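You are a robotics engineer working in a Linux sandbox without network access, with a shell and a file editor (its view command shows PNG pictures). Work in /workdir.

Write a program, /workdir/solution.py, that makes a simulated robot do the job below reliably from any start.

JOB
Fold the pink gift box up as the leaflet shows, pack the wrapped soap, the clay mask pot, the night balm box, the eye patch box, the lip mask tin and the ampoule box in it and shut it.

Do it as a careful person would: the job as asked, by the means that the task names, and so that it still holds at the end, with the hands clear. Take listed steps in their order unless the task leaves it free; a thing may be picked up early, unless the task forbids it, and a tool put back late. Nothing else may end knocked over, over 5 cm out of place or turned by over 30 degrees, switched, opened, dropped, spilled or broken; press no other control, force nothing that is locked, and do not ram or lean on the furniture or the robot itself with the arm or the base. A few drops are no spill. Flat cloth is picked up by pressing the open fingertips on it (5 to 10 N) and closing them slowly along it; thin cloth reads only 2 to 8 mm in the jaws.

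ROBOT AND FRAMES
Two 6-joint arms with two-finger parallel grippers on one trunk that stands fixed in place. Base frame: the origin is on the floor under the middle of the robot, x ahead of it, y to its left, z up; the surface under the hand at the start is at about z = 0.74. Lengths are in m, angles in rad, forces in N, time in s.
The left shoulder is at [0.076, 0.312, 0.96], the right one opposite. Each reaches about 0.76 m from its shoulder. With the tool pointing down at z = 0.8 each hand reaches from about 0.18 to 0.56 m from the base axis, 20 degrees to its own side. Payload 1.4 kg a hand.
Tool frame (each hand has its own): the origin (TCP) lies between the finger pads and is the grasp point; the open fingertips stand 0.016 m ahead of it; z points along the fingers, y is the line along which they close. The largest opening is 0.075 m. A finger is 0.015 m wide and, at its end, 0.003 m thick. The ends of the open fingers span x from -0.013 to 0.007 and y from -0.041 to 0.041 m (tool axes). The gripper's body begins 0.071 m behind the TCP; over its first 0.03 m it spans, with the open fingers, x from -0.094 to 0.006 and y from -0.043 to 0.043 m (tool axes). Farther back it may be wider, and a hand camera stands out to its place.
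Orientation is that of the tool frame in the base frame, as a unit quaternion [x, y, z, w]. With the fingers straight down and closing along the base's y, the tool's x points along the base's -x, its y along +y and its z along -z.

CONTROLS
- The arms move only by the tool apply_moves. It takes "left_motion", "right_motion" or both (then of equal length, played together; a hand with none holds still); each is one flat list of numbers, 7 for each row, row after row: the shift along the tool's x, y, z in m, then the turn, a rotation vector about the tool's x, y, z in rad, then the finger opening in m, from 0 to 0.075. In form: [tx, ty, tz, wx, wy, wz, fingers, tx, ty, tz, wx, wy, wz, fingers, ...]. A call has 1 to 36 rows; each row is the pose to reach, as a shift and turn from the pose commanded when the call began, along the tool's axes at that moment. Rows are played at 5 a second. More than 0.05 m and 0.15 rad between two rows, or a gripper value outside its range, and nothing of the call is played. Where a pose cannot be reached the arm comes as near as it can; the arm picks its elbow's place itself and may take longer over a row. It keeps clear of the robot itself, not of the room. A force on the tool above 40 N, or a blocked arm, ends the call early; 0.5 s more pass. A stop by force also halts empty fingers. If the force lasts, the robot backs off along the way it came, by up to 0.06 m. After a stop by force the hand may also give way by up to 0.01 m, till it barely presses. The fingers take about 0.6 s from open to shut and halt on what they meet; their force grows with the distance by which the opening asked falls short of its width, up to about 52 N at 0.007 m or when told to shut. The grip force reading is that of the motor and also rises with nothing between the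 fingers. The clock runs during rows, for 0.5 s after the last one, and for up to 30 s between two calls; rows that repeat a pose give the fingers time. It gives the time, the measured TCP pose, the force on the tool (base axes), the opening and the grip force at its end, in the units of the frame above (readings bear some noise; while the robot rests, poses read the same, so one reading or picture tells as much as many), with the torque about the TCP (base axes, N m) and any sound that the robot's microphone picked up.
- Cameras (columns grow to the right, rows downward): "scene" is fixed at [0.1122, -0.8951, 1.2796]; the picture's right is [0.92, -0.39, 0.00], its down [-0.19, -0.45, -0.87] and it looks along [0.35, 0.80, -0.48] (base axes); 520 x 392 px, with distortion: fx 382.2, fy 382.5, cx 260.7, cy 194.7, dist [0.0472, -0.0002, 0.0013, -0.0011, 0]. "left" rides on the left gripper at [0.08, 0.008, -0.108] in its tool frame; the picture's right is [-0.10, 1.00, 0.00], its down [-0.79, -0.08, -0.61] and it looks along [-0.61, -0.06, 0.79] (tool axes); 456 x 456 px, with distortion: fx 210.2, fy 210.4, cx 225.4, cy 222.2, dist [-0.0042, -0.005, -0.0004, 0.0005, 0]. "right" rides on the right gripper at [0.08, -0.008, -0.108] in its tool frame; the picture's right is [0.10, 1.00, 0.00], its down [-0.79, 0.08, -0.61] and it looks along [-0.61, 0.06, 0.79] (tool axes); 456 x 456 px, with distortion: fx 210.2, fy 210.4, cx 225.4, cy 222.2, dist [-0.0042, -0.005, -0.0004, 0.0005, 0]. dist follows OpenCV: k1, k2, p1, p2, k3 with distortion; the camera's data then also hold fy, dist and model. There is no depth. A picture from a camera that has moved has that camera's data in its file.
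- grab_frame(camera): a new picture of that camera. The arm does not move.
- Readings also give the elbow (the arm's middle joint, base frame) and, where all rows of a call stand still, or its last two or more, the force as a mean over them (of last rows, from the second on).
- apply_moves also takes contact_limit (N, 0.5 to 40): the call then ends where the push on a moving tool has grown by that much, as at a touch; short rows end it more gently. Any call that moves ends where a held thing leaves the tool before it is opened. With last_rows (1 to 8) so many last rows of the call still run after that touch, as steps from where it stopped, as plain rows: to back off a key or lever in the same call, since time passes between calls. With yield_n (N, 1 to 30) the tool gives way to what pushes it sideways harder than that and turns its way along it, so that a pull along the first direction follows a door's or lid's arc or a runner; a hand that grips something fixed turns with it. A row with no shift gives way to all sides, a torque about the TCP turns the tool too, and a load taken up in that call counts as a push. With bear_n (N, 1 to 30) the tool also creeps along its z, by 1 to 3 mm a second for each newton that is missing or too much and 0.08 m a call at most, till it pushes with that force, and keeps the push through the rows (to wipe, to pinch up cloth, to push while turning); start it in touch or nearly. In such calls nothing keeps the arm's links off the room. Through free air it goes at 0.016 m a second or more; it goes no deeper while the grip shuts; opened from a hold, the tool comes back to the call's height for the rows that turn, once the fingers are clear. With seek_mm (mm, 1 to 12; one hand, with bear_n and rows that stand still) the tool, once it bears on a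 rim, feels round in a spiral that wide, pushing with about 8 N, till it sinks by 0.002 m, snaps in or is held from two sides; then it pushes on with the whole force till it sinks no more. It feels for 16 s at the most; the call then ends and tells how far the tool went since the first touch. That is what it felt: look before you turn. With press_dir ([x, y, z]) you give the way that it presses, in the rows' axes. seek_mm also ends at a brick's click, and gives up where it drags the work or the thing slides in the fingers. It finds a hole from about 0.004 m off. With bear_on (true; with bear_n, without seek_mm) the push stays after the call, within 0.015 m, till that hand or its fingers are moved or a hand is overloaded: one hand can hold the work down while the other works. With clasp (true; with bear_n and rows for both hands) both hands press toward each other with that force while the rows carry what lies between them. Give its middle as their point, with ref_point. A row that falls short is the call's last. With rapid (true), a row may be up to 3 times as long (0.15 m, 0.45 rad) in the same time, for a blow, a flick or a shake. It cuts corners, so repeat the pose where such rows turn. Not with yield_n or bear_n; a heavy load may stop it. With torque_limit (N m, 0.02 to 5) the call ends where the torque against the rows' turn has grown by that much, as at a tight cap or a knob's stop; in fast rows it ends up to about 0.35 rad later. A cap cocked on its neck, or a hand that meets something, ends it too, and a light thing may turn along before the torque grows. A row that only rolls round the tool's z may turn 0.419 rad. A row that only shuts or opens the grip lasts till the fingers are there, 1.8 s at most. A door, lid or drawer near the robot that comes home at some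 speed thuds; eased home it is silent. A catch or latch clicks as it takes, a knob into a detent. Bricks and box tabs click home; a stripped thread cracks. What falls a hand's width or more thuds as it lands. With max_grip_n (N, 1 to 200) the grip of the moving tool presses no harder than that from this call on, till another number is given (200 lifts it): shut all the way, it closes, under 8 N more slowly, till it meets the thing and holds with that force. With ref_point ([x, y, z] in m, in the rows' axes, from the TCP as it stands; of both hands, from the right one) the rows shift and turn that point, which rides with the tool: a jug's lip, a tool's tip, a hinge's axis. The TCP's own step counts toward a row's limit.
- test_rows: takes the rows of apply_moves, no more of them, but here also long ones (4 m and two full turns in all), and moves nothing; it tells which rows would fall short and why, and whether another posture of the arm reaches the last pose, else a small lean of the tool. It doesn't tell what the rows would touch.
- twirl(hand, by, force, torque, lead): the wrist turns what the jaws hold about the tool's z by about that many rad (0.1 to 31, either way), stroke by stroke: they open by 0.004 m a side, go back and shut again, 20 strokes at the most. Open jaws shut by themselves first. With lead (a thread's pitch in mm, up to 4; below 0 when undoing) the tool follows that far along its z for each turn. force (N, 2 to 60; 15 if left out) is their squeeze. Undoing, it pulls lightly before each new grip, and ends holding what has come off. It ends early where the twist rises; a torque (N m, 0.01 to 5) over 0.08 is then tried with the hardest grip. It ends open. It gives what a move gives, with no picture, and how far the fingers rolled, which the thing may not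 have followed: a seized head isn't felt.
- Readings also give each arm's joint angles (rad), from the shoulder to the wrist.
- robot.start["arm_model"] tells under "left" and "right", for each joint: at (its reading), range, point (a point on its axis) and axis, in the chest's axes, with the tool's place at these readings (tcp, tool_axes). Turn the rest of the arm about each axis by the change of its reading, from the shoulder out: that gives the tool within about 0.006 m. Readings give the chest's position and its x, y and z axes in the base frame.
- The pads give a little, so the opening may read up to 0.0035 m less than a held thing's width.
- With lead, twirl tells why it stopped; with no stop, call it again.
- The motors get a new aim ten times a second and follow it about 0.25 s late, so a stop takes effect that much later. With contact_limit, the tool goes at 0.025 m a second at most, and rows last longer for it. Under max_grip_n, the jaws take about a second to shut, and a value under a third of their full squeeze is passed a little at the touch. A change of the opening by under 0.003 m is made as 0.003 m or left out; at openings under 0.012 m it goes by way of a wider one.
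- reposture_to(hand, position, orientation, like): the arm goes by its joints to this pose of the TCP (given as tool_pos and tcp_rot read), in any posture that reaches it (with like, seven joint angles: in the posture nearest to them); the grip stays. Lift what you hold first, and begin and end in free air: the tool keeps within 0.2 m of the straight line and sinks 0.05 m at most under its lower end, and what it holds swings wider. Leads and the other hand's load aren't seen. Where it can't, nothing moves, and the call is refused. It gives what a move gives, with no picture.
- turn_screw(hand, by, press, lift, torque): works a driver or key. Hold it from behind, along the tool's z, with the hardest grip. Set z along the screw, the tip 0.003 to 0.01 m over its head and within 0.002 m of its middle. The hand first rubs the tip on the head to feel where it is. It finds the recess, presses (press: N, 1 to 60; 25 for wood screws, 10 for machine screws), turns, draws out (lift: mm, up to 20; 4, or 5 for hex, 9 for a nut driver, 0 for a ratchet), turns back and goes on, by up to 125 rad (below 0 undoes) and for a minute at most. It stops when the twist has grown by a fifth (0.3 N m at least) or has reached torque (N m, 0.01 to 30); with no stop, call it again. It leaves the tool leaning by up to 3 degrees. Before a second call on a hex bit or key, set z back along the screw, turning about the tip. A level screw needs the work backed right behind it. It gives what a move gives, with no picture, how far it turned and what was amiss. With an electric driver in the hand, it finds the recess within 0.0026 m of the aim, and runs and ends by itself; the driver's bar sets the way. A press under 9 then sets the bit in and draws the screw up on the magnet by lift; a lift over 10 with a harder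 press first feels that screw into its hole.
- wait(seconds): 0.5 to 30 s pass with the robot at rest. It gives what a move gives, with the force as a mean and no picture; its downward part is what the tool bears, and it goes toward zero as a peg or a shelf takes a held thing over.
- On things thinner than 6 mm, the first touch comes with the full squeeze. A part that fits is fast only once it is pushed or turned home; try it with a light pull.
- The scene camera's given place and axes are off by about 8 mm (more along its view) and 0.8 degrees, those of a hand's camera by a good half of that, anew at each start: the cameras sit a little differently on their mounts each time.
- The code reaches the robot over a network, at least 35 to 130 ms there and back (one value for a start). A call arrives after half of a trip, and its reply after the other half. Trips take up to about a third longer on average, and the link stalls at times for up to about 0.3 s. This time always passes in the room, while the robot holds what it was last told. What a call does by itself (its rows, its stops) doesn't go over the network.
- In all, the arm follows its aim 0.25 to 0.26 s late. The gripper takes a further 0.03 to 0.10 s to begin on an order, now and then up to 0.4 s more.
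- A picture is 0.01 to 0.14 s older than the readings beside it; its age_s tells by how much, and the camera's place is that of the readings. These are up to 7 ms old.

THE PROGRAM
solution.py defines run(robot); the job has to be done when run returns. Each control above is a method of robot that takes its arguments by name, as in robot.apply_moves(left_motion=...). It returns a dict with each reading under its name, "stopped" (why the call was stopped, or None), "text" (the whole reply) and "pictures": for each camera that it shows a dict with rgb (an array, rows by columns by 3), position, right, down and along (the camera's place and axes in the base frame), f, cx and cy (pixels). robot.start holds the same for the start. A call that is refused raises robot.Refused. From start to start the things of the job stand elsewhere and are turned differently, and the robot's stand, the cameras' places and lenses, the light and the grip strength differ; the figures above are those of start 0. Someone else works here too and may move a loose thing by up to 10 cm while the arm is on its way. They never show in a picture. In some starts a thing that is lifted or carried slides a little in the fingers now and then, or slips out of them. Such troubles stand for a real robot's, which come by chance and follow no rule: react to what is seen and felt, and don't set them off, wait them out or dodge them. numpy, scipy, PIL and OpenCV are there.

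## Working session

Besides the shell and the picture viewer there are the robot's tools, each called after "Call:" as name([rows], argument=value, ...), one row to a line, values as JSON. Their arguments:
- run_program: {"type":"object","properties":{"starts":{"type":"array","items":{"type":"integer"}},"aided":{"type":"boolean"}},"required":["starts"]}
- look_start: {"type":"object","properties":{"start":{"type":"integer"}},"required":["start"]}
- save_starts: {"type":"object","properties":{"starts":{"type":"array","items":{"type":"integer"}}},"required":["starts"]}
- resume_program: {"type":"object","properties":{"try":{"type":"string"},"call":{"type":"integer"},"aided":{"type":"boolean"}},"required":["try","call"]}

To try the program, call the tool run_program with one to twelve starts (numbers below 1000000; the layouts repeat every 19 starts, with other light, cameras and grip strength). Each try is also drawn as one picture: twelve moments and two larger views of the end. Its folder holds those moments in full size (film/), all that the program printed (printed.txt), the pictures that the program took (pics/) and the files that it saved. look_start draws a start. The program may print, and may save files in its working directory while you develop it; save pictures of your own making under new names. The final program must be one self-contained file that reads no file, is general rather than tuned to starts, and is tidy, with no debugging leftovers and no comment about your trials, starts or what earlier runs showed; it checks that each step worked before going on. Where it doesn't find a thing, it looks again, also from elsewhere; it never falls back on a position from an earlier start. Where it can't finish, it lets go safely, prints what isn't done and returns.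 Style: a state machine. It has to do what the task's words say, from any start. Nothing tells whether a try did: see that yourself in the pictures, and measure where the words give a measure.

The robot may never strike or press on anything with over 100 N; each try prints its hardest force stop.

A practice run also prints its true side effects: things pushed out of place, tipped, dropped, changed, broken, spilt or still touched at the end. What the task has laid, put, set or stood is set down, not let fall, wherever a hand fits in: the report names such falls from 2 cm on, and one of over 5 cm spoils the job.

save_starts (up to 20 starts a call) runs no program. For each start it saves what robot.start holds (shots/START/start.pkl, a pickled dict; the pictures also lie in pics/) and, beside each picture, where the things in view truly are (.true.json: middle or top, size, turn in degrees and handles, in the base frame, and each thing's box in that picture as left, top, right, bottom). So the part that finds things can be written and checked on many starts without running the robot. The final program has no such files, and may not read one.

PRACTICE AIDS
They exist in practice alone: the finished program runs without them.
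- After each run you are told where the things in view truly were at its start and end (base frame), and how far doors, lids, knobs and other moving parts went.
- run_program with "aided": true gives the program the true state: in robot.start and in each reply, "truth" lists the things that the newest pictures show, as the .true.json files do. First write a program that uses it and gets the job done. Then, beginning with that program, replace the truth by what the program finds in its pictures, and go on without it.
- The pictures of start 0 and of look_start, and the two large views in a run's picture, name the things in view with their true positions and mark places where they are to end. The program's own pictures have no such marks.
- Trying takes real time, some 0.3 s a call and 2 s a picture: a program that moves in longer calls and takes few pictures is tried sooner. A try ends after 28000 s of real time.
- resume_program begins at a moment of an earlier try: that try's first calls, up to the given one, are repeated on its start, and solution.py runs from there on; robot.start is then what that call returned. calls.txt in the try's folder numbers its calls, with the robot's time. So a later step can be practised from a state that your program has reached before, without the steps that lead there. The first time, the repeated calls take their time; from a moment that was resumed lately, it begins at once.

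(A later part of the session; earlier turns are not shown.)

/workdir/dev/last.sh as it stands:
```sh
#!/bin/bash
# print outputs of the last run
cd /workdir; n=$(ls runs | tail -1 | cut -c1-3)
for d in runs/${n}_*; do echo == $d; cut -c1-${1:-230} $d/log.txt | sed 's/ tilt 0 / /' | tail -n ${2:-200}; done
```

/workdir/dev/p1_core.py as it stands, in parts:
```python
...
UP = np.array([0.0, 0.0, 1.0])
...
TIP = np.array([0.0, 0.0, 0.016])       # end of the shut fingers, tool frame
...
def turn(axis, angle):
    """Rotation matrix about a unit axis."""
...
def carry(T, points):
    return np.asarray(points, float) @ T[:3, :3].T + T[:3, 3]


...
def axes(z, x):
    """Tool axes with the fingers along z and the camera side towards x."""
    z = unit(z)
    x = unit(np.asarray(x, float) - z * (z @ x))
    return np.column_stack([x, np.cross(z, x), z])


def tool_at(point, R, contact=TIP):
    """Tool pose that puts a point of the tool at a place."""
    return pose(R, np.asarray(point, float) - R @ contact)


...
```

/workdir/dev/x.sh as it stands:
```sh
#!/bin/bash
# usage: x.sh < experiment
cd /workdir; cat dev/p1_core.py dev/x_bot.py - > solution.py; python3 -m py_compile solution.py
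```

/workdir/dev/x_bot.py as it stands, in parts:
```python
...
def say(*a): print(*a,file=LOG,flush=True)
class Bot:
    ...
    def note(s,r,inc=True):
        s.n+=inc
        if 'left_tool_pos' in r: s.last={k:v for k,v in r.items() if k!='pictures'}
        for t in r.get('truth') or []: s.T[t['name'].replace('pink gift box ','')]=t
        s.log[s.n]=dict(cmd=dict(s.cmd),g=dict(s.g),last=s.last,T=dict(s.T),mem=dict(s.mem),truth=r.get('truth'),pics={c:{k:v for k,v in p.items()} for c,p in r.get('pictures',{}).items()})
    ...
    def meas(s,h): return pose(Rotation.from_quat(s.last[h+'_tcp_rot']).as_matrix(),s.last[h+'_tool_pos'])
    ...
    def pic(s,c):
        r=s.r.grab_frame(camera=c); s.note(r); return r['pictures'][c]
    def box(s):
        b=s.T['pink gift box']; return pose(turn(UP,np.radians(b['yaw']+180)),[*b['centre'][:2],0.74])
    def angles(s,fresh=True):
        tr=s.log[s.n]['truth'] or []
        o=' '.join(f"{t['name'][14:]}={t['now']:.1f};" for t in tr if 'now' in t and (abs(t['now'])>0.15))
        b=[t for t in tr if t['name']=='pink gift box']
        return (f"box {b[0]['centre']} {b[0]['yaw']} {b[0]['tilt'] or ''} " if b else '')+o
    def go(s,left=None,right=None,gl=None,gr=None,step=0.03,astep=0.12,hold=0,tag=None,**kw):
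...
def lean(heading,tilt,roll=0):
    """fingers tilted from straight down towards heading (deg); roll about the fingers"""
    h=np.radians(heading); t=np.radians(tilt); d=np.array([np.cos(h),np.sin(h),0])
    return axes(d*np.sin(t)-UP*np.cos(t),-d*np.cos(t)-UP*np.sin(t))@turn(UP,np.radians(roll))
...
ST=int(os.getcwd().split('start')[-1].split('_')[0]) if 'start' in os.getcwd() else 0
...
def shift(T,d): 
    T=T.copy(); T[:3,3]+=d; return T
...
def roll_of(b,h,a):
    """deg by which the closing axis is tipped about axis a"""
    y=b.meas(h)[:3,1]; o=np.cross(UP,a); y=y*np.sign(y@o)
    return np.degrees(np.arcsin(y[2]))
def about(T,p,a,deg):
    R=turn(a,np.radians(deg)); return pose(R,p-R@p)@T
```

```bash
cd /workdir && dev/last.sh 210
```

```text
== runs/010_start0
#1  r: tip [ 350.2 -208.9  801.9] err [-3.  -2.   1.9] F [-0.8, 1.0, 1.7] w 72.0  box [0.423, -0.202, 0.741] -176.0  
-7 roll -6.57 low 741.07 [0.2, 1.4, 8.2] [0.05, 0.37, -0.02]
7 roll 7.16 low 741.22 [-2.8, 0.9, 3.3] [0.02, -0.1, 0.01]
err 0.10986678483407934 0.7411454601444822
-4 roll -3.39 742.23 [-1.5, 2.0, 22.0] [0.11, 0.79, -0.11]
-2 roll -1.44 741.21 [-0.5, 0.3, 15.1] [0.07, 0.49, -0.05]
0 roll 0.1 740.8 [-2.6, 0.2, 11.1] [0.05, -0.22, 0.0]
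2 roll 1.96 742.01 [-2.4, -0.5, 13.2] [0.04, -0.34, 0.06]
4 roll 4.25 742.65 [-5.1, 1.6, 18.1] [0.15, -0.59, 0.1]
#21 over r: tip [ 302.4 -211.   749.1] err [-2.9 -0.8 -2. ] F [2.8, 0.5, -1.2] w 72.0  box [0.423, -0.202, 0.741] -176.0  
#22 down r: tip [ 303.2 -211.5  740.1] err [-2.1 -1.3  4. ] F [-4.7, 2.1, 20.4] w 71.5  box [0.423, -0.202, 0.741] -176.0  
#24 squeeze r: tip [ 303.6 -212.1  740.1] err [-1.7 -1.9  4. ] F [-2.1, 3.1, 17.1] w 58.5  box [0.422, -0.202, 0.741] -176.0  right side=0.4;
6.0
#25 r2 r: tip [ 303.6 -212.1  740.7] err [-1.6 -1.9  3.6] F [-6.4, 3.5, 14.6] w 58.5  box [0.422, -0.202, 0.741] -176.0  right side=2.4;
    0.2 6.1
#26 r4 r: tip [ 303.7 -212.3  741.9] err [-1.3 -2.1  3.8] F [-5.5, 2.3, 14.2] w 58.5  box [0.422, -0.202, 0.741] -176.0  right side=4.5;
    2.1 5.7
#27 r6 r: tip [ 303.8 -212.2  742.9] err [-1.2 -1.9  3.8] F [-4.7, 1.3, 13.5] w 58.5  box [0.422, -0.202, 0.741] -176.0  right side=7.2;
    4.4 5.3
#28 r9 r: tip [ 303.9 -212.6  744. ] err [-0.9 -2.4  3.5] F [-4.4, 1.8, 12.7] w 58.5  box [0.422, -0.202, 0.741] -176.0  right side=10.3;
    7.1 5.1
#29 r12 r: tip [ 304.3 -212.5  746. ] err [-0.6 -2.2  4. ] F [-3.5, 2.5, 14.2] w 58.2  box [0.423, -0.202, 0.741] -176.0  right side=14.3;
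    10.5 4.0
#30 r16 r: tip [ 304.1 -212.6  748.2] err [-0.9 -2.4  4.3] F [-2.9, 1.5, 12.6] w 58.0  box [0.423, -0.202, 0.741] -176.0  right side=18.9;
    14.6 3.2
#33 shut r: tip [ 303.4 -212.6  748. ] err [-1.7 -2.4  4.1] F [1.1, 0.9, 11.0] w 56.9  box [0.423, -0.202, 0.741] -176.0  right side=18.7;
#35 open r: tip [ 295.5 -214.   752.3] err [-9.6 -3.8  8.4] F [-3.1, -1.3, 4.6] w 74.9  box [0.425, -0.203, 0.741] -176.0  right side=4.5;
#36 up r: tip [ 308.5 -207.6  820. ] err [ 3.5  2.7 -3.9] F [1.0, 1.1, -1.8] w 74.9  box [0.425, -0.203, 0.741] -176.0  right side=4.5;
== runs/010_start19
#1  r: tip [ 347.  -209.8  803.3] err [-6.2 -3.   3.3] F [-0.5, 0.3, 1.4] w 71.9  box [0.423, -0.202, 0.741] -176.0  
-7 roll -6.5 low 741.22 [-2.1, -0.7, 7.2] [0.04, 0.26, -0.01]
7 roll 6.91 low 741.27 [2.0, 2.0, 6.4] [0.07, -0.2, 0.01]
err 0.040834155725710156 0.7412413777623659
#10 over r: tip [ 300.5 -210.3  749.4] err [-4.8 -0.  -1.8] F [2.6, 1.3, -2.4] w 71.9  box [0.423, -0.202, 0.741] -176.0  
#11 down r: tip [ 301.9 -211.3  739.9] err [-3.4 -1.1  3.7] F [-4.7, 2.9, 22.3] w 71.6  box [0.423, -0.202, 0.741] -176.0  
#13 squeeze r: tip [ 304.9 -210.9  739.4] err [-0.4 -0.6  3.2] F [-3.4, 4.2, 21.7] w 62.9  box [0.422, -0.202, 0.741] -176.0  
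6.3
#14 r2 r: tip [ 305.3 -211.   740.6] err [ 0.1 -0.8  3.3] F [-5.8, 2.9, 16.8] w 62.9  box [0.422, -0.202, 0.741] -176.0  right side=2.1;
    0.0 6.2
#15 r4 r: tip [ 305.6 -211.1  741.8] err [ 0.5 -0.9  3.4] F [-4.5, 2.7, 14.0] w 62.6  box [0.422, -0.202, 0.741] -176.0  right side=4.7;
    2.0 5.7
#16 r6 r: tip [ 305.4 -211.1  743. ] err [ 0.3 -0.9  3.5] F [-4.9, 3.1, 13.7] w 62.6  box [0.422, -0.202, 0.741] -176.0  right side=7.2;
    4.2 5.6
#17 r9 r: tip [ 307.9 -211.2  743.6] err [ 2.8 -1.   2.5] F [-1.4, 1.5, 11.1] w 49.0  box [0.422, -0.202, 0.741] -176.0  
    6.7 0.1
#18 r12 r: tip [ 311.8 -210.8  743.3] err [ 6.6 -0.6  0.5] F [-1.4, 0.2, 7.3] w 30.4  box [0.419, -0.202, 0.741] -175.0  
    8.9 0.0
#19 r16 r: tip [ 307.7 -209.7  744.5] err [ 2.3  0.5 -0.4] F [-3.3, -0.9, 1.2] w 9.6  box [0.415, -0.202, 0.741] -175.0  
    13.6 0.1
#22 shut r: tip [ 307.1 -210.   744.6] err [ 1.7  0.2 -0.4] F [-2.7, -0.4, 0.3] w 0.0  box [0.415, -0.202, 0.741] -175.0  
#24 open r: tip [ 285.7 -212.4  753. ] err [-19.7  -2.2   8. ] F [-4.0, 1.2, 13.7] w 74.1  box [0.416, -0.203, 0.741] -175.0  
#25 up r: tip [ 308.2 -206.7  820. ] err [ 2.9  3.6 -4.9] F [0.6, 0.7, -2.2] w 74.7  box [0.418, -0.203, 0.741] -175.0  
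== runs/010_start38
#1  r: tip [ 349.3 -208.1  803.4] err [-3.8 -1.2  3.4] F [0.4, 0.7, 1.2] w 72.0  box [0.423, -0.202, 0.741] -176.0  
-7 roll -6.57 low 741.07 [-2.7, 0.9, 8.2] [-0.04, 0.24, -0.05]
7 roll 7.16 low 741.01 [-4.8, -0.5, 5.1] [0.08, -0.15, -0.03]
err -0.04442251779065368 0.7410421951291244
#10 over r: tip [ 302.6 -210.6  748.2] err [-2.6 -0.3 -2.8] F [3.3, 2.6, -2.1] w 72.0  box [0.423, -0.202, 0.741] -176.0  
#11 down r: tip [ 303.4 -211.6  739.8] err [-1.9 -1.4  3.8] F [-5.4, 2.9, 22.0] w 71.6  box [0.423, -0.202, 0.741] -176.0  
#13 squeeze r: tip [ 305.8 -211.6  739.5] err [ 0.5 -1.4  3.5] F [-3.4, 5.2, 20.1] w 62.3  box [0.423, -0.202, 0.741] -176.0  
14.6
#14 r2 r: tip [ 306.2 -211.5  740.4] err [ 1.  -1.2  3.3] F [-6.3, 4.2, 18.0] w 62.1  box [0.423, -0.202, 0.741] -176.0  right side=1.8;
    -0.1 13.7
#15 r4 r: tip [ 305.8 -211.6  741.8] err [ 0.8 -1.3  3.6] F [-5.1, 3.8, 14.5] w 61.6  box [0.423, -0.202, 0.741] -176.0  right side=4.6;
    2.1 9.8
#16 r6 r: tip [ 305.9 -211.6  742.7] err [ 0.9 -1.4  3.4] F [-4.8, 2.5, 12.3] w 61.4  box [0.423, -0.202, 0.741] -176.0  right side=6.9;
    4.0 9.3
#17 r9 r: tip [ 305.6 -211.8  744.8] err [ 0.6 -1.5  3.8] F [-4.1, 1.4, 9.2] w 60.8  box [0.423, -0.202, 0.741] -176.0  right side=10.7;
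    7.3 6.4
#18 r12 r: tip [ 305.  -212.   746.2] err [-0.1 -1.7  3.5] F [-3.7, 0.5, 7.7] w 60.6  box [0.423, -0.202, 0.741] -176.0  right side=14.0;
    10.1 4.9
#19 r16 r: tip [ 305.5 -212.   748.5] err [ 0.2 -1.8  3.6] F [-3.3, 1.0, 10.2] w 60.2  box [0.423, -0.202, 0.741] -176.0  right side=19.0;
    14.2 3.5
#22 shut r: tip [ 307.8 -210.4  744.6] err [ 2.5 -0.2 -0.3] F [-2.1, -1.6, 1.5] w 0.0  box [0.421, -0.201, 0.741] -175.0  right side=3.0;
#24 open r: tip [ 291.2 -215.3  752.1] err [-14.2  -5.1   7.2] F [-0.6, 2.6, 10.5] w 74.5  box [0.428, -0.207, 0.741] -176.0  
#25 up r: tip [ 308.3 -205.2  821.4] err [ 3.   5.  -3.6] F [1.0, 0.6, -2.9] w 74.9  box [0.431, -0.206, 0.741] -177.0  right side=2.9;
```

```bash
cd /workdir
dev/x.sh <<'EOF'
def main(b):
    B=b.box(); P=lambda u,v,z: carry(B,np.array([u,v,z])/1000)
    u,v=B[:3,0],B[:3,1]; h='right'; k=ST//19
    R0=axes(-UP,-v); a=v; ang=lambda: b.T['right side']['now']
    b.go(right=tool_at(P(-118,0,60),R0),gr=0.074)
    for rep in range(2):
        B=b.box(); R=turn(a,np.radians(-1.5))@R0; z=1.2
        b.go(right=tool_at(P(-117,0,z+10+30*rep),R),hold=1)
        b.go(right=tool_at(P(-117,0,z-4),R),step=0.005,hold=1,tag='down')
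        b.go(gr=0.0,hold=3,max_grip_n=[2,4,3][k],tag='squeeze')
        w=b.last['right_gripper_width']; T0=b.cmd[h].copy(); p=carry(b.meas(h),[0,-w/2,0.016])
        top=[30,30,14][k] if rep==0 else 32
        b.go(right=[about(T0,p,a,r) for r in range(2,top+1,2)],tag='rolled')
        b.pic('right')
        w=b.last['right_gripper_width']
        b.go(right=shift(b.cmd[h],[0,0,0.006]),gr=min(0.075,w+0.012),hold=2)
        b.go(right=tool_at(P(-117,0,70),R0),gr=0.074,tag='free')
        if ang()>20: break
    RL=lean(-55,30,0); B=b.box()
    b.go(left=tool_at(P(30,100,100),RL),gl=0.0); b.go(left=tool_at(P(30,100,12),RL),hold=1); b.go(left=tool_at(P(30,100,-12),RL),step=0.005,tag='pin')
    B=b.box(); pad=np.array([0,0.037,0.016]); 
    def at(t,drop): return tool_at(P(-96-52*np.cos(np.radians(t)),-20,max(4,52*np.sin(np.radians(t))-drop)),R0,pad)
    t0=ang()
    b.go(right=shift(at(t0,20),-0.008*u+0.05*UP)); b.go(right=shift(at(t0,20),-0.008*u),hold=1)
    b.go(right=[at(t,20-(t-t0)*0.1) for t in np.arange(t0,75,5)],tag='75')
    def tip(t,r=40): return tool_at(P(-96-r*np.cos(np.radians(t)),-20,r*np.sin(np.radians(t))),R0,pad)
    b.go(right=shift(b.cmd[h],-0.03*u),tag='back')
    for top in (90,105,120):
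        b.go(right=[tip(t) for t in np.arange(60,top+1,7.5)],hold=1,tag=f'{top}')
        b.go(right=[tip(t,40) for t in np.arange(top,89,-7.5)]+[shift(tip(90),-0.03*u)],hold=1,tag='back')
    b.note(b.r.wait(seconds=20)); say(b.angles())
    b.go(right=shift(b.cmd[h],0.04*UP),left=shift(b.cmd['left'],0.08*UP)); B=b.box()
    b.go(right=tool_at(P(-96,0,80),R0)); b.go(right=tool_at(P(-96,0,20),R0),hold=1); b.go(gr=0.0,max_grip_n=20,hold=2,tag='pinch')
    T0=b.cmd[h].copy(); 
    for top in (15,30):
        b.go(right=[about(T0,P(-96,0,1),a,r) for r in range(5,top+1,5)],hold=1,tag=f'pinch {top}')
        b.go(right=[about(T0,P(-96,0,1),a,r) for r in range(top,-1,-5)],hold=1,tag=f'pinch 0')
    b.go(gr=0.06,hold=2,tag='open'); b.go(right=shift(b.cmd[h],0.08*UP)); b.pic('scene'); b.pic('right')
EOF
```

```text
(no output)
```

Call:
run_program(starts=[0,19,38], aided=true)

```text
start 0: the program ran to its end; ended at 101 s after 41 calls; force stops 0; side effects: none; picture: runs/011_start0/film.png
truly, at the start (base frame, m): pink gift box middle [0.423, -0.202, 0.741], turned -176.0 degrees; wrapped soap middle [0.517, 0.177, 0.755], turned -103.0 degrees; pink gift box inside top [0.423, -0.203, 0.742], turned -176.0 degrees; clay mask pot middle [0.505, 0.088, 0.755], turned -86.0 degrees; night balm box middle [0.585, 0.077, 0.755], turned -104.0 degrees; eye patch box middle [0.438, 0.188, 0.754], turned -94.0 degrees; lip mask tin middle [0.426, 0.099, 0.753], turned -107.0 degrees; ampoule box middle [0.597, 0.166, 0.753], turned -95.0 degrees; pink gift box right front ear middle [0.294, -0.11, 0.741], turned to -0.0 degrees (shut 90.0, open 0.0); pink gift box inner wall middle [0.411, -0.045, 0.741], turned to -0.0 degrees (shut 90.0,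 open 0.0); pink gift box wall top middle [0.414, -0.073, 0.741], turned to -0.0 degrees (shut 90.0, open 0.0); pink gift box front wall middle [0.416, -0.101, 0.741], turned to -0.0 degrees (shut 90.0, open 0.0); pink gift box right side middle [0.301, -0.211, 0.741], turned to 0.0 degrees (shut 90.0, open 0.0); pink gift box right back ear middle [0.309, -0.31, 0.741], turned to 0.0 degrees (shut 90.0, open 0.0); pink gift box left front ear middle [0.537, -0.092, 0.741], turned to -0.0 degrees (shut 90.0, open 0.0); pink gift box back wall middle [0.43, -0.302, 0.741], turned to -0.0 degrees (shut 90.0, open 0.0)
truly, at the end (base frame, m): pink gift box middle [0.435, -0.212, 0.741], turned -172.0 degrees; wrapped soap middle [0.517, 0.177, 0.755], turned -103.0 degrees; pink gift box inside top [0.435, -0.213, 0.742], turned -172.0 degrees; clay mask pot middle [0.505, 0.088, 0.755], turned -86.0 degrees; night balm box middle [0.585, 0.077, 0.755], turned -104.0 degrees; eye patch box middle [0.438, 0.188, 0.754], turned -94.0 degrees; lip mask tin middle [0.426, 0.099, 0.753], turned -107.0 degrees; ampoule box middle [0.597, 0.166, 0.753], turned -95.0 degrees; pink gift box front wall middle [0.421, -0.113, 0.741], turned to -0.0 degrees (shut 90.0, open 0.0); pink gift box wall top middle [0.416, -0.085, 0.741], turned to 0.1 degrees (shut 90.0, open 0.0); pink gift box inner wall middle [0.412, -0.057, 0.741], turned to 0.0 degrees (shut 90.0, open 0.0); pink gift box right side middle [0.315, -0.23, 0.741], turned to 0.0 degrees (shut 90.0, open 0.0); pink gift box left front ear middle [0.541, -0.094, 0.741], turned to 0.0 degrees (shut 90.0, open 0.0); pink gift box right front ear middle [0.3, -0.13, 0.741], turned to 0.0 degrees (shut 90.0, open 0.0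); pink gift box right back ear middle [0.33, -0.329, 0.741], turned to 0.0 degrees (shut 90.0, open 0.0); pink gift box left side middle [0.556, -0.194, 0.741], turned to 0.0 degrees (shut 90.0, open 0.0)
truly, parts that move: pink gift box right front ear turns from 90 (shut) to 0 (open) degrees: -0 at the start, -0 to -0 on the way, 0 at the end; pink gift box inner wall turns from 90 (shut) to 0 (open) degrees: -0 at the start, -0 to -0 on the way, 0 at the end; pink gift box wall top turns from 90 (shut) to 0 (open) degrees: -0 at the start, -0 to 0.1 on the way, 0.1 at the end; pink gift box front wall turns from 90 (shut) to 0 (open) degrees: -0 at the start, -0 to -0 on the way, -0 at the end; pink gift box right side turns from 90 (shut) to 0 (open) degrees: 0 at the start, 0 to 0.1 on the way, 0 at the end; pink gift box right back ear turns from 90 (shut) to 0 (open) degrees: 0 at the start, 0 to 0 on the way, 0 at the end; pink gift box left front ear turns from 90 (shut) to 0 (open) degrees: -0 at the start, -0 to -0 on the way, 0 at the end; pink gift box back wall turns from 90 (shut) to 0 (open) degrees: -0 at the start, -0 to -0 on the way, -0 at the end

start 19: the program ran to its end; ended at 98 s after 41 calls; force stops 0; side effects: none; picture: runs/011_start19/film.png
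truly, at the start (base frame, m): pink gift box middle [0.423, -0.202, 0.741], turned -176.0 degrees; wrapped soap middle [0.517, 0.177, 0.755], turned -103.0 degrees; pink gift box inside top [0.423, -0.203, 0.742], turned -176.0 degrees; clay mask pot middle [0.505, 0.088, 0.755], turned -86.0 degrees; night balm box middle [0.585, 0.077, 0.755], turned -104.0 degrees; eye patch box middle [0.438, 0.188, 0.754], turned -94.0 degrees; lip mask tin middle [0.426, 0.099, 0.753], turned -107.0 degrees; ampoule box middle [0.597, 0.166, 0.753], turned -95.0 degrees; pink gift box right front ear middle [0.294, -0.11, 0.741], turned to -0.0 degrees (shut 90.0, open 0.0); pink gift box right side middle [0.301, -0.211, 0.741], turned to 0.0 degrees (shut 90.0, open 0.0); pink gift box wall top middle [0.414, -0.073, 0.741], turned to -0.0 degrees (shut 90.0, open 0.0); pink gift box front wall middle [0.416, -0.101, 0.741], turned to -0.0 degrees (shut 90.0, open 0.0); pink gift box inner wall middle [0.411, -0.045, 0.741], turned to -0.0 degrees (shut 90.0, open 0.0); pink gift box right back ear middle [0.309, -0.31, 0.741], turned to 0.0 degrees (shut 90.0, open 0.0); pink gift box back wall middle [0.43, -0.302, 0.741], turned to -0.0 degrees (shut 90.0, open 0.0); pink gift box left front ear middle [0.537, -0.092, 0.741], turned to -0.0 degrees (shut 90.0, open 0.0)
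truly, at the end (base frame, m): pink gift box middle [0.423, -0.208, 0.741], turned -176.0 degrees; wrapped soap middle [0.517, 0.177, 0.755], turned -103.0 degrees; pink gift box inside top [0.423, -0.209, 0.742], turned -176.0 degrees; clay mask pot middle [0.505, 0.088, 0.755], turned -86.0 degrees; night balm box middle [0.585, 0.077, 0.755], turned -104.0 degrees; eye patch box middle [0.438, 0.188, 0.754], turned -94.0 degrees; lip mask tin middle [0.426, 0.099, 0.753], turned -107.0 degrees; ampoule box middle [0.597, 0.166, 0.753], turned -95.0 degrees; pink gift box front wall middle [0.415, -0.107, 0.741], turned to 0.0 degrees (shut 90.0, open 0.0); pink gift box wall top middle [0.413, -0.079, 0.741], turned to 0.1 degrees (shut 90.0, open 0.0); pink gift box inner wall middle [0.411, -0.051, 0.741], turned to 0.1 degrees (shut 90.0, open 0.0); pink gift box right side middle [0.301, -0.217, 0.741], turned to 0.0 degrees (shut 90.0, open 0.0); pink gift box left front ear middle [0.536, -0.097, 0.741], turned to 0.0 degrees (shut 90.0, open 0.0); pink gift box right front ear middle [0.294, -0.116, 0.741], turned to 0.2 degrees (shut 90.0, open 0.0); pink gift box right back ear middle [0.309, -0.317, 0.741], turned to 0.0 degrees (shut 90.0, open 0.0); pink gift box left side middle [0.545, -0.198, 0.741], turned to 0.0 degrees (shut 90.0, open 0.0)
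truly, parts that move: pink gift box right front ear turns from 90 (shut) to 0 (open) degrees: -0 at the start, -0 to 0.2 on the way, 0.2 at the end; pink gift box right side turns from 90 (shut) to 0 (open) degrees: 0 at the start, 0 to 0.1 on the way, 0 at the end; pink gift box wall top turns from 90 (shut) to 0 (open) degrees: -0 at the start, -0 to 0.1 on the way, 0.1 at the end; pink gift box front wall turns from 90 (shut) to 0 (open) degrees: -0 at the start, -0 to 0.2 on the way, 0 at the end; pink gift box inner wall turns from 90 (shut) to 0 (open) degrees: -0 at the start, -0 to 0.1 on the way, 0.1 at the end; pink gift box right back ear turns from 90 (shut) to 0 (open) degrees: 0 at the start, 0 to 0 on the way, 0 at the end; pink gift box back wall turns from 90 (shut) to 0 (open) degrees: -0 at the start, -0 to -0 on the way, -0 at the end; pink gift box left front ear turns from 90 (shut) to 0 (open) degrees: -0 at the start, -0 to -0 on the way, 0 at the end

start 38: the program ran to its end; ended at 96 s after 41 calls; force stops 0; side effects: none; picture: runs/011_start38/film.png
truly, at the start (base frame, m): pink gift box middle [0.423, -0.202, 0.741], turned -176.0 degrees; wrapped soap middle [0.517, 0.177, 0.755], turned -103.0 degrees; pink gift box inside top [0.423, -0.203, 0.742], turned -176.0 degrees; clay mask pot middle [0.505, 0.088, 0.755], turned -86.0 degrees; night balm box middle [0.585, 0.077, 0.755], turned -104.0 degrees; eye patch box middle [0.438, 0.188, 0.754], turned -94.0 degrees; lip mask tin middle [0.426, 0.099, 0.753], turned -107.0 degrees; ampoule box middle [0.597, 0.166, 0.753], turned -95.0 degrees; pink gift box right front ear middle [0.294, -0.11, 0.741], turned to -0.0 degrees (shut 90.0, open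 0.0); pink gift box right side middle [0.301, -0.211, 0.741], turned to 0.0 degrees (shut 90.0, open 0.0); pink gift box wall top middle [0.414, -0.073, 0.741], turned to -0.0 degrees (shut 90.0, open 0.0); pink gift box inner wall middle [0.411, -0.045, 0.741], turned to -0.0 degrees (shut 90.0, open 0.0); pink gift box front wall middle [0.416, -0.101, 0.741], turned to -0.0 degrees (shut 90.0, open 0.0); pink gift box right back ear middle [0.309, -0.31, 0.741], turned to 0.0 degrees (shut 90.0, open 0.0); pink gift box left front ear middle [0.537, -0.092, 0.741], turned to -0.0 degrees (shut 90.0, open 0.0); pink gift box back wall middle [0.43, -0.302, 0.741], turned to -0.0 degrees (shut 90.0, open 0.0)
truly, at the end (base frame, m): pink gift box middle [0.438, -0.213, 0.741], turned -172.0 degrees; wrapped soap middle [0.517, 0.177, 0.755], turned -103.0 degrees; pink gift box inside top [0.438, -0.214, 0.742], turned -172.0 degrees; clay mask pot middle [0.505, 0.088, 0.755], turned -86.0 degrees; night balm box middle [0.585, 0.077, 0.755], turned -104.0 degrees; eye patch box middle [0.438, 0.188, 0.754], turned -94.0 degrees; lip mask tin middle [0.426, 0.099, 0.753], turned -107.0 degrees; ampoule box middle [0.597, 0.166, 0.753], turned -95.0 degrees; pink gift box front wall middle [0.424, -0.113, 0.741], turned to -0.0 degrees (shut 90.0, open 0.0); pink gift box wall top middle [0.421, -0.085, 0.741], turned to 0.1 degrees (shut 90.0, open 0.0); pink gift box inner wall middle [0.417, -0.057, 0.741], turned to 0.0 degrees (shut 90.0, open 0.0); pink gift box right side middle [0.317, -0.229, 0.741], turned to 0.0 degrees (shut 90.0, open 0.0); pink gift box left front ear middle [0.545, -0.096, 0.741], turned to 0.0 degrees (shut 90.0, open 0.0); pink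 gift box right front ear middle [0.304, -0.129, 0.741], turned to 0.0 degrees (shut 90.0, open 0.0); pink gift box right back ear middle [0.331, -0.328, 0.741], turned to 0.0 degrees (shut 90.0, open 0.0); pink gift box left side middle [0.559, -0.196, 0.741], turned to 0.0 degrees (shut 90.0, open 0.0)
truly, parts that move: pink gift box right front ear turns from 90 (shut) to 0 (open) degrees: -0 at the start, -0 to -0 on the way, 0 at the end; pink gift box right side turns from 90 (shut) to 0 (open) degrees: 0 at the start, 0 to 0.1 on the way, 0 at the end; pink gift box wall top turns from 90 (shut) to 0 (open) degrees: -0 at the start, -0 to 0.1 on the way, 0.1 at the end; pink gift box inner wall turns from 90 (shut) to 0 (open) degrees: -0 at the start, -0 to -0 on the way, 0 at the end; pink gift box front wall turns from 90 (shut) to 0 (open) degrees: -0 at the start, -0 to -0 on the way, -0 at the end; pink gift box right back ear turns from 90 (shut) to 0 (open) degrees: 0 at the start, 0 to 0 on the way, 0 at the end; pink gift box left front ear turns from 90 (shut) to 0 (open) degrees: -0 at the start, -0 to -0 on the way, 0 at the end; pink gift box back wall turns from 90 (shut) to 0 (open) degrees: -0 at the start, -0 to -0 on the way, -0 at the end
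```

```bash
cd /workdir && dev/last.sh 190 | sed -e 's/err \[[^]]*\]//' -e 's/  */ /g'
```

```text
== runs/011_start0
#3 down r: tip [ 303.2 -212.4 740.4] F [-2.5, 1.4, 12.2] w 74.9 box [0.423, -0.202, 0.741] -176.0 
#4 squeeze r: tip [ 306.7 -211.9 739.9] F [-1.1, 2.7, 11.8] w 65.5 box [0.422, -0.202, 0.741] -176.0 
#5 rolled r: tip [ 311.2 -210.3 754. ] F [-3.9, -1.3, 1.5] w 27.8 box [0.421, -0.202, 0.741] -176.0 
#8 free r: tip [ 300.8 -211. 809.6] F [2.7, 0.8, -0.5] w 73.8 box [0.422, -0.203, 0.741] -176.0 
#10 down r: tip [ 302.9 -212.7 740.1] F [-2.9, 1.0, 13.2] w 73.6 box [0.422, -0.203, 0.741] -176.0 
#11 squeeze r: tip [ 305.8 -212.2 740.3] F [-1.0, 1.8, 13.0] w 65.0 box [0.422, -0.203, 0.741] -176.0 
#12 rolled r: tip [ 312.6 -210.8 753.5] F [-3.2, -0.4, 1.0] w 27.3 box [0.42, -0.203, 0.741] -176.0 
#15 free r: tip [ 299.6 -212. 809.1] F [3.2, 0.4, -0.7] w 74.4 box [0.42, -0.203, 0.741] -176.0 
#18 pin l: tip [ 447.6 -108.1 739.6] F [-3.2, 3.7, 11.1] w 0.0 box [0.434, -0.213, 0.741] -172.0 
#21 75 r: tip [ 361.8 -243.5 775.7] F [-3.0, -0.6, 1.1] w 74.4 box [0.434, -0.213, 0.741] -172.0 
#22 back r: tip [ 328.3 -248.1 775.1] F [3.3, -0.3, -0.6] w 74.4 box [0.434, -0.213, 0.741] -172.0 
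#23 90 r: tip [ 379. -241.6 780. ] F [-4.0, -0.6, 0.8] w 74.4 box [0.434, -0.213, 0.741] -172.0 
#24 back r: tip [ 346.7 -245.7 779.1] F [4.3, -0.3, -0.7] w 74.4 box [0.434, -0.213, 0.741] -172.0 
#25 105 r: tip [ 382. -243. 779.3] F [-7.0, -3.0, 3.6] w 74.1 box [0.434, -0.213, 0.741] -172.0 
#26 back r: tip [ 346.5 -246.1 779.2] F [4.5, 0.3, -2.2] w 74.4 box [0.434, -0.213, 0.741] -172.0 
#27 120 r: tip [ 385.3 -244.8 775.5] F [-7.8, -3.1, 2.3] w 74.1 box [0.436, -0.213, 0.741] -172.0 
#28 back r: tip [ 346.9 -247. 779.4] F [4.3, 0.3, -1.4] w 74.4 box [0.436, -0.213, 0.741] -172.0 
box [0.436, -0.213, 0.741] -172.0 
#33 pinch r: tip [ 340.2 -225.2 787.2] F [0.5, 0.6, -0.7] w 0.0 box [0.435, -0.212, 0.741] -172.0 
#34 pinch 15 r: tip [ 340.2 -225.2 787.2] F [-0.3, 0.3, 0.3] w 0.0 box [0.435, -0.212, 0.741] -172.0 
#35 pinch 0 r: tip [ 331.8 -225.8 784.2] F [3.7, 1.0, -1.3] w 0.0 box [0.435, -0.212, 0.741] -172.0 
#36 pinch 30 r: tip [ 342.5 -225.6 787.2] F [-3.0, -0.9, 1.4] w 0.0 box [0.435, -0.212, 0.741] -172.0 
#37 pinch 0 r: tip [ 327.3 -226.6 781.6] F [2.5, 0.9, -2.5] w 0.0 box [0.435, -0.212, 0.741] -172.0 
#38 open r: tip [ 329.5 -226.7 782.7] F [0.3, -0.4, -2.5] w 60.3 box [0.435, -0.212, 0.741] -172.0 
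== runs/011_start19
#3 down r: tip [ 302.9 -212.3 740.3] F [-3.8, 0.9, 14.4] w 74.7 box [0.423, -0.202, 0.741] -176.0 
#4 squeeze r: tip [ 305.7 -212.1 740.1] F [-2.3, 1.8, 12.5] w 61.1 box [0.423, -0.202, 0.741] -176.0 right front ear=0.2; front wall=0.2;
#5 rolled r: tip [ 311.3 -210. 752.9] F [-2.0, -2.0, 1.3] w 26.0 box [0.421, -0.202, 0.741] -176.0 right front ear=0.2;
#8 free r: tip [ 301.9 -209.7 809.2] F [2.5, 1.3, -0.2] w 73.8 box [0.422, -0.202, 0.741] -176.0 right front ear=0.2;
#10 down r: tip [ 302.3 -211.4 740.3] F [-4.1, 2.0, 16.4] w 73.5 box [0.422, -0.202, 0.741] -176.0 right front ear=0.2;
#11 squeeze r: tip [ 305.3 -211.1 740. ] F [-1.1, 2.3, 12.3] w 64.8 box [0.421, -0.202, 0.741] -176.0 right front ear=0.2;
#12 rolled r: tip [ 311.5 -210.2 754.6] F [-3.5, -1.1, 1.4] w 24.8 box [0.419, -0.202, 0.741] -175.0 right front ear=0.2;
#15 free r: tip [ 300.1 -210.1 809.9] F [3.5, 0.3, -0.9] w 73.8 box [0.419, -0.202, 0.741] -175.0 right front ear=0.2;
#18 pin l: tip [ 442.5 -101.6 738.9] F [-5.9, 7.3, 15.8] w 0.0 box [0.422, -0.206, 0.741] -175.0 right front ear=0.2;
#21 75 r: tip [ 348.4 -230.8 776.9] F [-4.0, -0.8, 1.0] w 73.8 box [0.422, -0.206, 0.741] -175.0 right front ear=0.2;
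#22 back r: tip [ 314.3 -236.6 775.1] F [2.8, 0.6, -1.5] w 73.8 box [0.422, -0.206, 0.741] -175.0 right front ear=0.2;
#23 90 r: tip [ 363.1 -230.7 780.4] F [-3.4, -0.8, 0.9] w 73.8 box [0.422, -0.207, 0.741] -175.0 right front ear=0.2;
#24 back r: tip [ 332.3 -234.6 778.8] F [3.8, 1.1, -0.4] w 73.8 box [0.422, -0.207, 0.741] -175.0 right front ear=0.2;
#25 105 r: tip [ 364.3 -230.2 779.9] F [-4.2, -0.3, 1.5] w 73.8 box [0.422, -0.207, 0.741] -175.0 right front ear=0.2;
#26 back r: tip [ 324.1 -233.6 779.8] F [4.6, 0.9, -2.0] w 73.8 box [0.422, -0.207, 0.741] -175.0 right front ear=0.2;
#27 120 r: tip [ 363.7 -229.4 779.3] F [-5.0, 0.2, 1.2] w 73.8 box [0.422, -0.207, 0.741] -175.0 right front ear=0.2;
#28 back r: tip [ 312.8 -235.7 783.3] F [4.0, 0.2, -1.7] w 73.8 box [0.422, -0.207, 0.741] -175.0 right front ear=0.2;
box [0.423, -0.208, 0.741] -176.0 right front ear=0.2;
#33 pinch r: tip [ 304.9 -216.3 764.5] F [0.6, 0.3, 0.1] w 0.0 box [0.423, -0.208, 0.741] -176.0 right front ear=0.2;
#34 pinch 15 r: tip [ 310.7 -216.5 764.8] F [-5.1, -1.1, 2.0] w 0.0 box [0.423, -0.208, 0.741] -176.0 right front ear=0.2;
#35 pinch 0 r: tip [ 301. -217.2 762.9] F [2.5, 1.6, -2.0] w 0.0 box [0.423, -0.208, 0.741] -176.0 right front ear=0.2;
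#36 pinch 30 r: tip [ 310.8 -216. 765.2] F [-4.3, -0.3, 1.5] w 0.0 box [0.423, -0.208, 0.741] -176.0 right front ear=0.2;
#37 pinch 0 r: tip [ 295.3 -217.2 760.7] F [1.9, 1.2, -1.9] w 0.0 box [0.423, -0.208, 0.741] -176.0 right front ear=0.2;
#38 open r: tip [ 298.2 -214.7 762.6] F [1.9, 0.2, -2.3] w 60.5 box [0.423, -0.208, 0.741] -176.0 right front ear=0.2;
== runs/011_start38
#3 down r: tip [ 303.6 -210.4 740.5] F [-3.7, 1.0, 13.0] w 74.7 box [0.423, -0.202, 0.741] -176.0 
#4 squeeze r: tip [ 306.6 -209.9 740. ] F [0.4, 4.3, 12.1] w 65.7 box [0.422, -0.202, 0.741] -176.0 
#5 rolled r: tip [ 309.7 -210.3 746.5] F [-2.1, -0.4, 4.3] w 48.8 box [0.423, -0.202, 0.741] -176.0 
#8 free r: tip [ 302.8 -209.2 809.3] F [3.6, 0.5, 0.6] w 73.9 box [0.424, -0.203, 0.741] -176.0 
#10 down r: tip [ 304.4 -212.3 740.4] F [-3.0, 1.1, 14.1] w 73.7 box [0.424, -0.203, 0.741] -176.0 
#11 squeeze r: tip [ 307.7 -211.9 739.9] F [-3.3, 3.1, 11.5] w 65.2 box [0.423, -0.203, 0.741] -176.0 
#12 rolled r: tip [ 313.5 -210.5 753.5] F [-5.0, -1.0, 0.9] w 23.8 box [0.423, -0.203, 0.741] -176.0 
#15 free r: tip [ 301.7 -210.3 809.3] F [2.7, 0.5, -0.6] w 73.7 box [0.423, -0.203, 0.741] -176.0 
#18 pin l: tip [ 451.3 -109.6 739.5] F [-5.6, 7.0, 10.5] w 0.0 box [0.438, -0.213, 0.741] -172.0 
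#21 75 r: tip [ 366.2 -244.2 776.1] F [-4.7, -0.9, 2.0] w 73.7 box [0.438, -0.213, 0.741] -172.0 
#22 back r: tip [ 333. -247.7 775.5] F [2.8, -0.4, -2.2] w 73.7 box [0.438, -0.213, 0.741] -172.0 
#23 90 r: tip [ 383.7 -240.6 780.3] F [-4.9, -0.9, 1.2] w 73.7 box [0.438, -0.213, 0.741] -172.0 
#24 back r: tip [ 351.4 -244.9 778.5] F [3.9, 0.4, -1.7] w 73.7 box [0.438, -0.213, 0.741] -172.0 
#25 105 r: tip [ 384.9 -242.3 779.9] F [-7.8, -3.1, 2.5] w 73.3 box [0.438, -0.213, 0.741] -172.0 
#26 back r: tip [ 349.7 -245.8 780.6] F [3.8, 0.6, -2.5] w 73.7 box [0.438, -0.213, 0.741] -172.0 
#27 120 r: tip [ 388.9 -245.1 776.6] F [-8.1, -3.3, 1.8] w 73.2 box [0.438, -0.213, 0.741] -172.0 
#28 back r: tip [ 351.6 -246.8 780.1] F [4.8, 0.3, -2.0] w 73.7 box [0.438, -0.213, 0.741] -172.0 
box [0.438, -0.213, 0.741] -172.0 
#33 pinch r: tip [ 344. -227. 787.8] F [0.1, 0.1, 1.2] w 0.0 box [0.438, -0.213, 0.741] -172.0 
#34 pinch 15 r: tip [ 344. -227. 787.7] F [-1.7, -0.4, 0.0] w 0.0 box [0.438, -0.213, 0.741] -172.0 
#35 pinch 0 r: tip [ 335.4 -226.4 786.6] F [3.1, 1.1, -1.3] w 0.0 box [0.438, -0.213, 0.741] -172.0 
#36 pinch 30 r: tip [ 346.6 -225.9 790.1] F [-4.8, -0.7, 1.5] w 0.0 box [0.438, -0.213, 0.741] -172.0 
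#37 pinch 0 r: tip [ 330.6 -226. 785.6] F [2.4, 0.6, -1.1] w 0.0 box [0.438, -0.213, 0.741] -172.0 
#38 open r: tip [ 332.5 -225.7 786.5] F [0.2, 0.3, 1.2] w 59.9 box [0.438, -0.213, 0.741] -172.0 
```

```bash
cd /workdir && dev/x.sh <<'EOF'
def main(b):
    h='right'; k=ST//19; ang=lambda: b.T['right side']['now']
    B=b.box(); P=lambda u,v,z: carry(B,np.array([u,v,z])/1000)
    b.go(right=tool_at(P(-118,0,60),axes(-UP,-B[:3,1])),gr=0.074)
    base=dict(d=6,f=5,r0=-1.5,pitch=0,st=1.0,hold=10)
    V=[[{},dict(d=3),dict(d=9),dict(f=3),dict(f=8),dict(f=12),dict(d=9,f=12),dict(r0=-3),dict(r0=0),dict(r0=2),dict(st=3),{}],
       [{},dict(pitch=-20),dict(pitch=-35),dict(pitch=15),dict(pitch=-20,f=10),dict(pitch=-20,r0=-3),dict(pitch=-20,r0=0),dict(pitch=-20,d=3),dict(pitch=-20,st=3),dict(f=8,st=3),dict(hold=3)]][k]
    for var in V:
        c={**base,**var}; B=b.box(); u,a=B[:3,0],B[:3,1]
        R=turn(a,np.radians(c['r0']))@axes(-UP,-a)@turn([0,1,0],np.radians(c['pitch'])); z=1.2
        b.go(right=tool_at(P(-116,0,z+12),R),gr=0.074,hold=1)
        b.go(right=tool_at(P(-116,0,z-c['d']),R),step=0.006,hold=1); F0=b.last['right_force'][2]; a0=ang(); x0=b.meas(h)[0,3]-b.last['right_gripper_width']/2
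        b.go(gr=0.0,hold=c['hold'],max_grip_n=c['f'])
        w=b.last['right_gripper_width']; T0=b.cmd[h].copy(); p=carry(b.meas(h),[0,-w/2,0.016])
        o=f"{var} a0 {a0:.1f} F {F0} {b.last['right_force'][2]} tq {b.last['right_ft_torque'][1]} z {carry(b.meas(h),TIP)[2]*1000:.1f} roll {roll_of(b,h,a):.1f} w {w*1000:.1f} g {b.last['right_grip_force']} |"
        for r0,r1 in ((0,3),(3,9)):
            b.go(right=[about(T0,p,a,r) for r in np.arange(r0+c['st'],r1+.1,c['st'])])
            o+=f" {ang():.1f} (w {b.last['right_gripper_width']*1000:.1f} g {b.last['right_grip_force']} F {b.last['right_force'][2]})"
        say(o)
        w=b.last['right_gripper_width']
        b.go(right=shift(b.cmd[h],[0,0,0.02]),gr=min(0.075,w+0.006))
EOF
```

```text
(no output)
```

Call:
run_program(starts=[0,19], aided=true)

```text
start 0: the program ran to its end; ended at 183 s after 73 calls; force stops 0; side effects: none; picture: runs/012_start0/film.png
truly, at the start (base frame, m): pink gift box middle [0.423, -0.202, 0.741], turned -176.0 degrees; wrapped soap middle [0.517, 0.177, 0.755], turned -103.0 degrees; pink gift box inside top [0.423, -0.203, 0.742], turned -176.0 degrees; clay mask pot middle [0.505, 0.088, 0.755], turned -86.0 degrees; night balm box middle [0.585, 0.077, 0.755], turned -104.0 degrees; eye patch box middle [0.438, 0.188, 0.754], turned -94.0 degrees; lip mask tin middle [0.426, 0.099, 0.753], turned -107.0 degrees; ampoule box middle [0.597, 0.166, 0.753], turned -95.0 degrees; pink gift box right front ear middle [0.294, -0.11, 0.741], turned to -0.0 degrees (shut 90.0, open 0.0); pink gift box inner wall middle [0.411, -0.045, 0.741], turned to -0.0 degrees (shut 90.0, open 0.0); pink gift box wall top middle [0.414, -0.073, 0.741],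 turned to -0.0 degrees (shut 90.0, open 0.0); pink gift box front wall middle [0.416, -0.101, 0.741], turned to -0.0 degrees (shut 90.0, open 0.0); pink gift box right side middle [0.301, -0.211, 0.741], turned to 0.0 degrees (shut 90.0, open 0.0); pink gift box right back ear middle [0.309, -0.31, 0.741], turned to 0.0 degrees (shut 90.0, open 0.0); pink gift box left front ear middle [0.537, -0.092, 0.741], turned to -0.0 degrees (shut 90.0, open 0.0); pink gift box back wall middle [0.43, -0.302, 0.741], turned to -0.0 degrees (shut 90.0, open 0.0)
truly, at the end (base frame, m): pink gift box middle [0.394, -0.207, 0.741], turned -173.0 degrees; wrapped soap middle [0.517, 0.177, 0.755], turned -103.0 degrees; pink gift box inside top [0.394, -0.208, 0.742], turned -173.0 degrees; clay mask pot middle [0.505, 0.088, 0.755], turned -86.0 degrees; night balm box middle [0.585, 0.077, 0.755], turned -104.0 degrees; eye patch box middle [0.438, 0.188, 0.754], turned -94.0 degrees; lip mask tin middle [0.426, 0.099, 0.753], turned -107.0 degrees; ampoule box middle [0.597, 0.166, 0.753], turned -95.0 degrees; pink gift box right side middle [0.273, -0.223, 0.741], turned to 0.1 degrees (shut 90.0, open 0.0); pink gift box right back ear middle [0.287, -0.322, 0.741], turned to 0.1 degrees (shut 90.0, open 0.0); pink gift box right front ear middle [0.26, -0.122, 0.741], turned to 0.0 degrees (shut 90.0, open 0.0); pink gift box back wall middle [0.407, -0.307, 0.741], turned to -0.0 degrees (shut 90.0, open 0.0); pink gift box front wall middle [0.381, -0.107, 0.741], turned to 0.0 degrees (shut 90.0, open 0.0); pink gift box wall top middle [0.377, -0.079, 0.741], turned to -0.0 degrees (shut 90.0, open 0.0); pink gift box inner wall middle [0.374, -0.051, 0.741], turned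 to -0.0 degrees (shut 90.0, open 0.0); pink gift box right lid wing middle [0.309, -0.421, 0.741], turned to 0.0 degrees (shut 90.0, open 0.0)
truly, parts that move: pink gift box right front ear turns from 90 (shut) to 0 (open) degrees: -0 at the start, -0 to -0 on the way, 0 at the end; pink gift box inner wall turns from 90 (shut) to 0 (open) degrees: -0 at the start, -0 to -0 on the way, -0 at the end; pink gift box wall top turns from 90 (shut) to 0 (open) degrees: -0 at the start, -0 to -0 on the way, -0 at the end; pink gift box front wall turns from 90 (shut) to 0 (open) degrees: -0 at the start, -0 to -0 on the way, 0 at the end; pink gift box right side turns from 90 (shut) to 0 (open) degrees: 0 at the start, 0 to 12.3 on the way, 0.1 at the end; pink gift box right back ear turns from 90 (shut) to 0 (open) degrees: 0 at the start, 0 to 0.1 on the way, 0.1 at the end; pink gift box left front ear turns from 90 (shut) to 0 (open) degrees: -0 at the start, -0 to -0 on the way, -0 at the end; pink gift box back wall turns from 90 (shut) to 0 (open) degrees: -0 at the start, -0 to -0 on the way, -0 at the end

start 19: the program ran to its end; ended at 160 s after 67 calls; force stops 2, the hardest at 43 N; side effects: none; picture: runs/012_start19/film.png
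truly, at the start (base frame, m): pink gift box middle [0.423, -0.202, 0.741], turned -176.0 degrees; wrapped soap middle [0.517, 0.177, 0.755], turned -103.0 degrees; pink gift box inside top [0.423, -0.203, 0.742], turned -176.0 degrees; clay mask pot middle [0.505, 0.088, 0.755], turned -86.0 degrees; night balm box middle [0.585, 0.077, 0.755], turned -104.0 degrees; eye patch box middle [0.438, 0.188, 0.754], turned -94.0 degrees; lip mask tin middle [0.426, 0.099, 0.753], turned -107.0 degrees; ampoule box middle [0.597, 0.166, 0.753], turned -95.0 degrees; pink gift box right front ear middle [0.294, -0.11, 0.741], turned to -0.0 degrees (shut 90.0, open 0.0); pink gift box right side middle [0.301, -0.211, 0.741], turned to 0.0 degrees (shut 90.0, open 0.0); pink gift box wall top middle [0.414, -0.073, 0.741], turned to -0.0 degrees (shut 90.0, open 0.0); pink gift box front wall middle [0.416, -0.101, 0.741], turned to -0.0 degrees (shut 90.0, open 0.0); pink gift box inner wall middle [0.411, -0.045, 0.741], turned to -0.0 degrees (shut 90.0, open 0.0); pink gift box right back ear middle [0.309, -0.31, 0.741], turned to 0.0 degrees (shut 90.0, open 0.0); pink gift box back wall middle [0.43, -0.302, 0.741], turned to -0.0 degrees (shut 90.0, open 0.0); pink gift box left front ear middle [0.537, -0.092, 0.741], turned to -0.0 degrees (shut 90.0, open 0.0)
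truly, at the end (base frame, m): pink gift box middle [0.396, -0.201, 0.741], turned -173.0 degrees; wrapped soap middle [0.517, 0.177, 0.755], turned -103.0 degrees; pink gift box inside top [0.396, -0.202, 0.742], turned -173.0 degrees; clay mask pot middle [0.505, 0.088, 0.755], turned -86.0 degrees; night balm box middle [0.585, 0.077, 0.755], turned -104.0 degrees; eye patch box middle [0.438, 0.188, 0.754], turned -94.0 degrees; lip mask tin middle [0.426, 0.099, 0.753], turned -107.0 degrees; ampoule box middle [0.597, 0.166, 0.753], turned -95.0 degrees; pink gift box right side middle [0.275, -0.217, 0.741], turned to 0.0 degrees (shut 90.0, open 0.0); pink gift box right back ear middle [0.288, -0.316, 0.741], turned to 0.0 degrees (shut 90.0, open 0.0); pink gift box right front ear middle [0.262, -0.116, 0.741], turned to 0.0 degrees (shut 90.0, open 0.0); pink gift box back wall middle [0.409, -0.301, 0.741], turned to 0.0 degrees (shut 90.0, open 0.0); pink gift box front wall middle [0.383, -0.101, 0.741], turned to 0.0 degrees (shut 90.0, open 0.0); pink gift box wall top middle [0.379, -0.073, 0.741], turned to -0.0 degrees (shut 90.0, open 0.0); pink gift box inner wall middle [0.376, -0.046, 0.741], turned to -0.0 degrees (shut 90.0, open 0.0); pink gift box right lid wing middle [0.31, -0.415, 0.741], turned to 0.0 degrees (shut 90.0, open 0.0)
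truly, parts that move: pink gift box right front ear turns from 90 (shut) to 0 (open) degrees: -0 at the start, -0 to -0 on the way, 0 at the end; pink gift box right side turns from 90 (shut) to 0 (open) degrees: 0 at the start, 0 to 11.3 on the way, 0 at the end; pink gift box wall top turns from 90 (shut) to 0 (open) degrees: -0 at the start, -0 to -0 on the way, -0 at the end; pink gift box front wall turns from 90 (shut) to 0 (open) degrees: -0 at the start, -0 to -0 on the way, 0 at the end; pink gift box inner wall turns from 90 (shut) to 0 (open) degrees: -0 at the start, -0 to -0 on the way, -0 at the end; pink gift box right back ear turns from 90 (shut) to 0 (open) degrees: 0 at the start, 0 to 0 on the way, 0 at the end; pink gift box back wall turns from 90 (shut) to 0 (open) degrees: -0 at the start, -0 to -0 on the way, 0 at the end; pink gift box left front ear turns from 90 (shut) to 0 (open) degrees: -0 at the start, -0 to -0 on the way, -0 at the end
```

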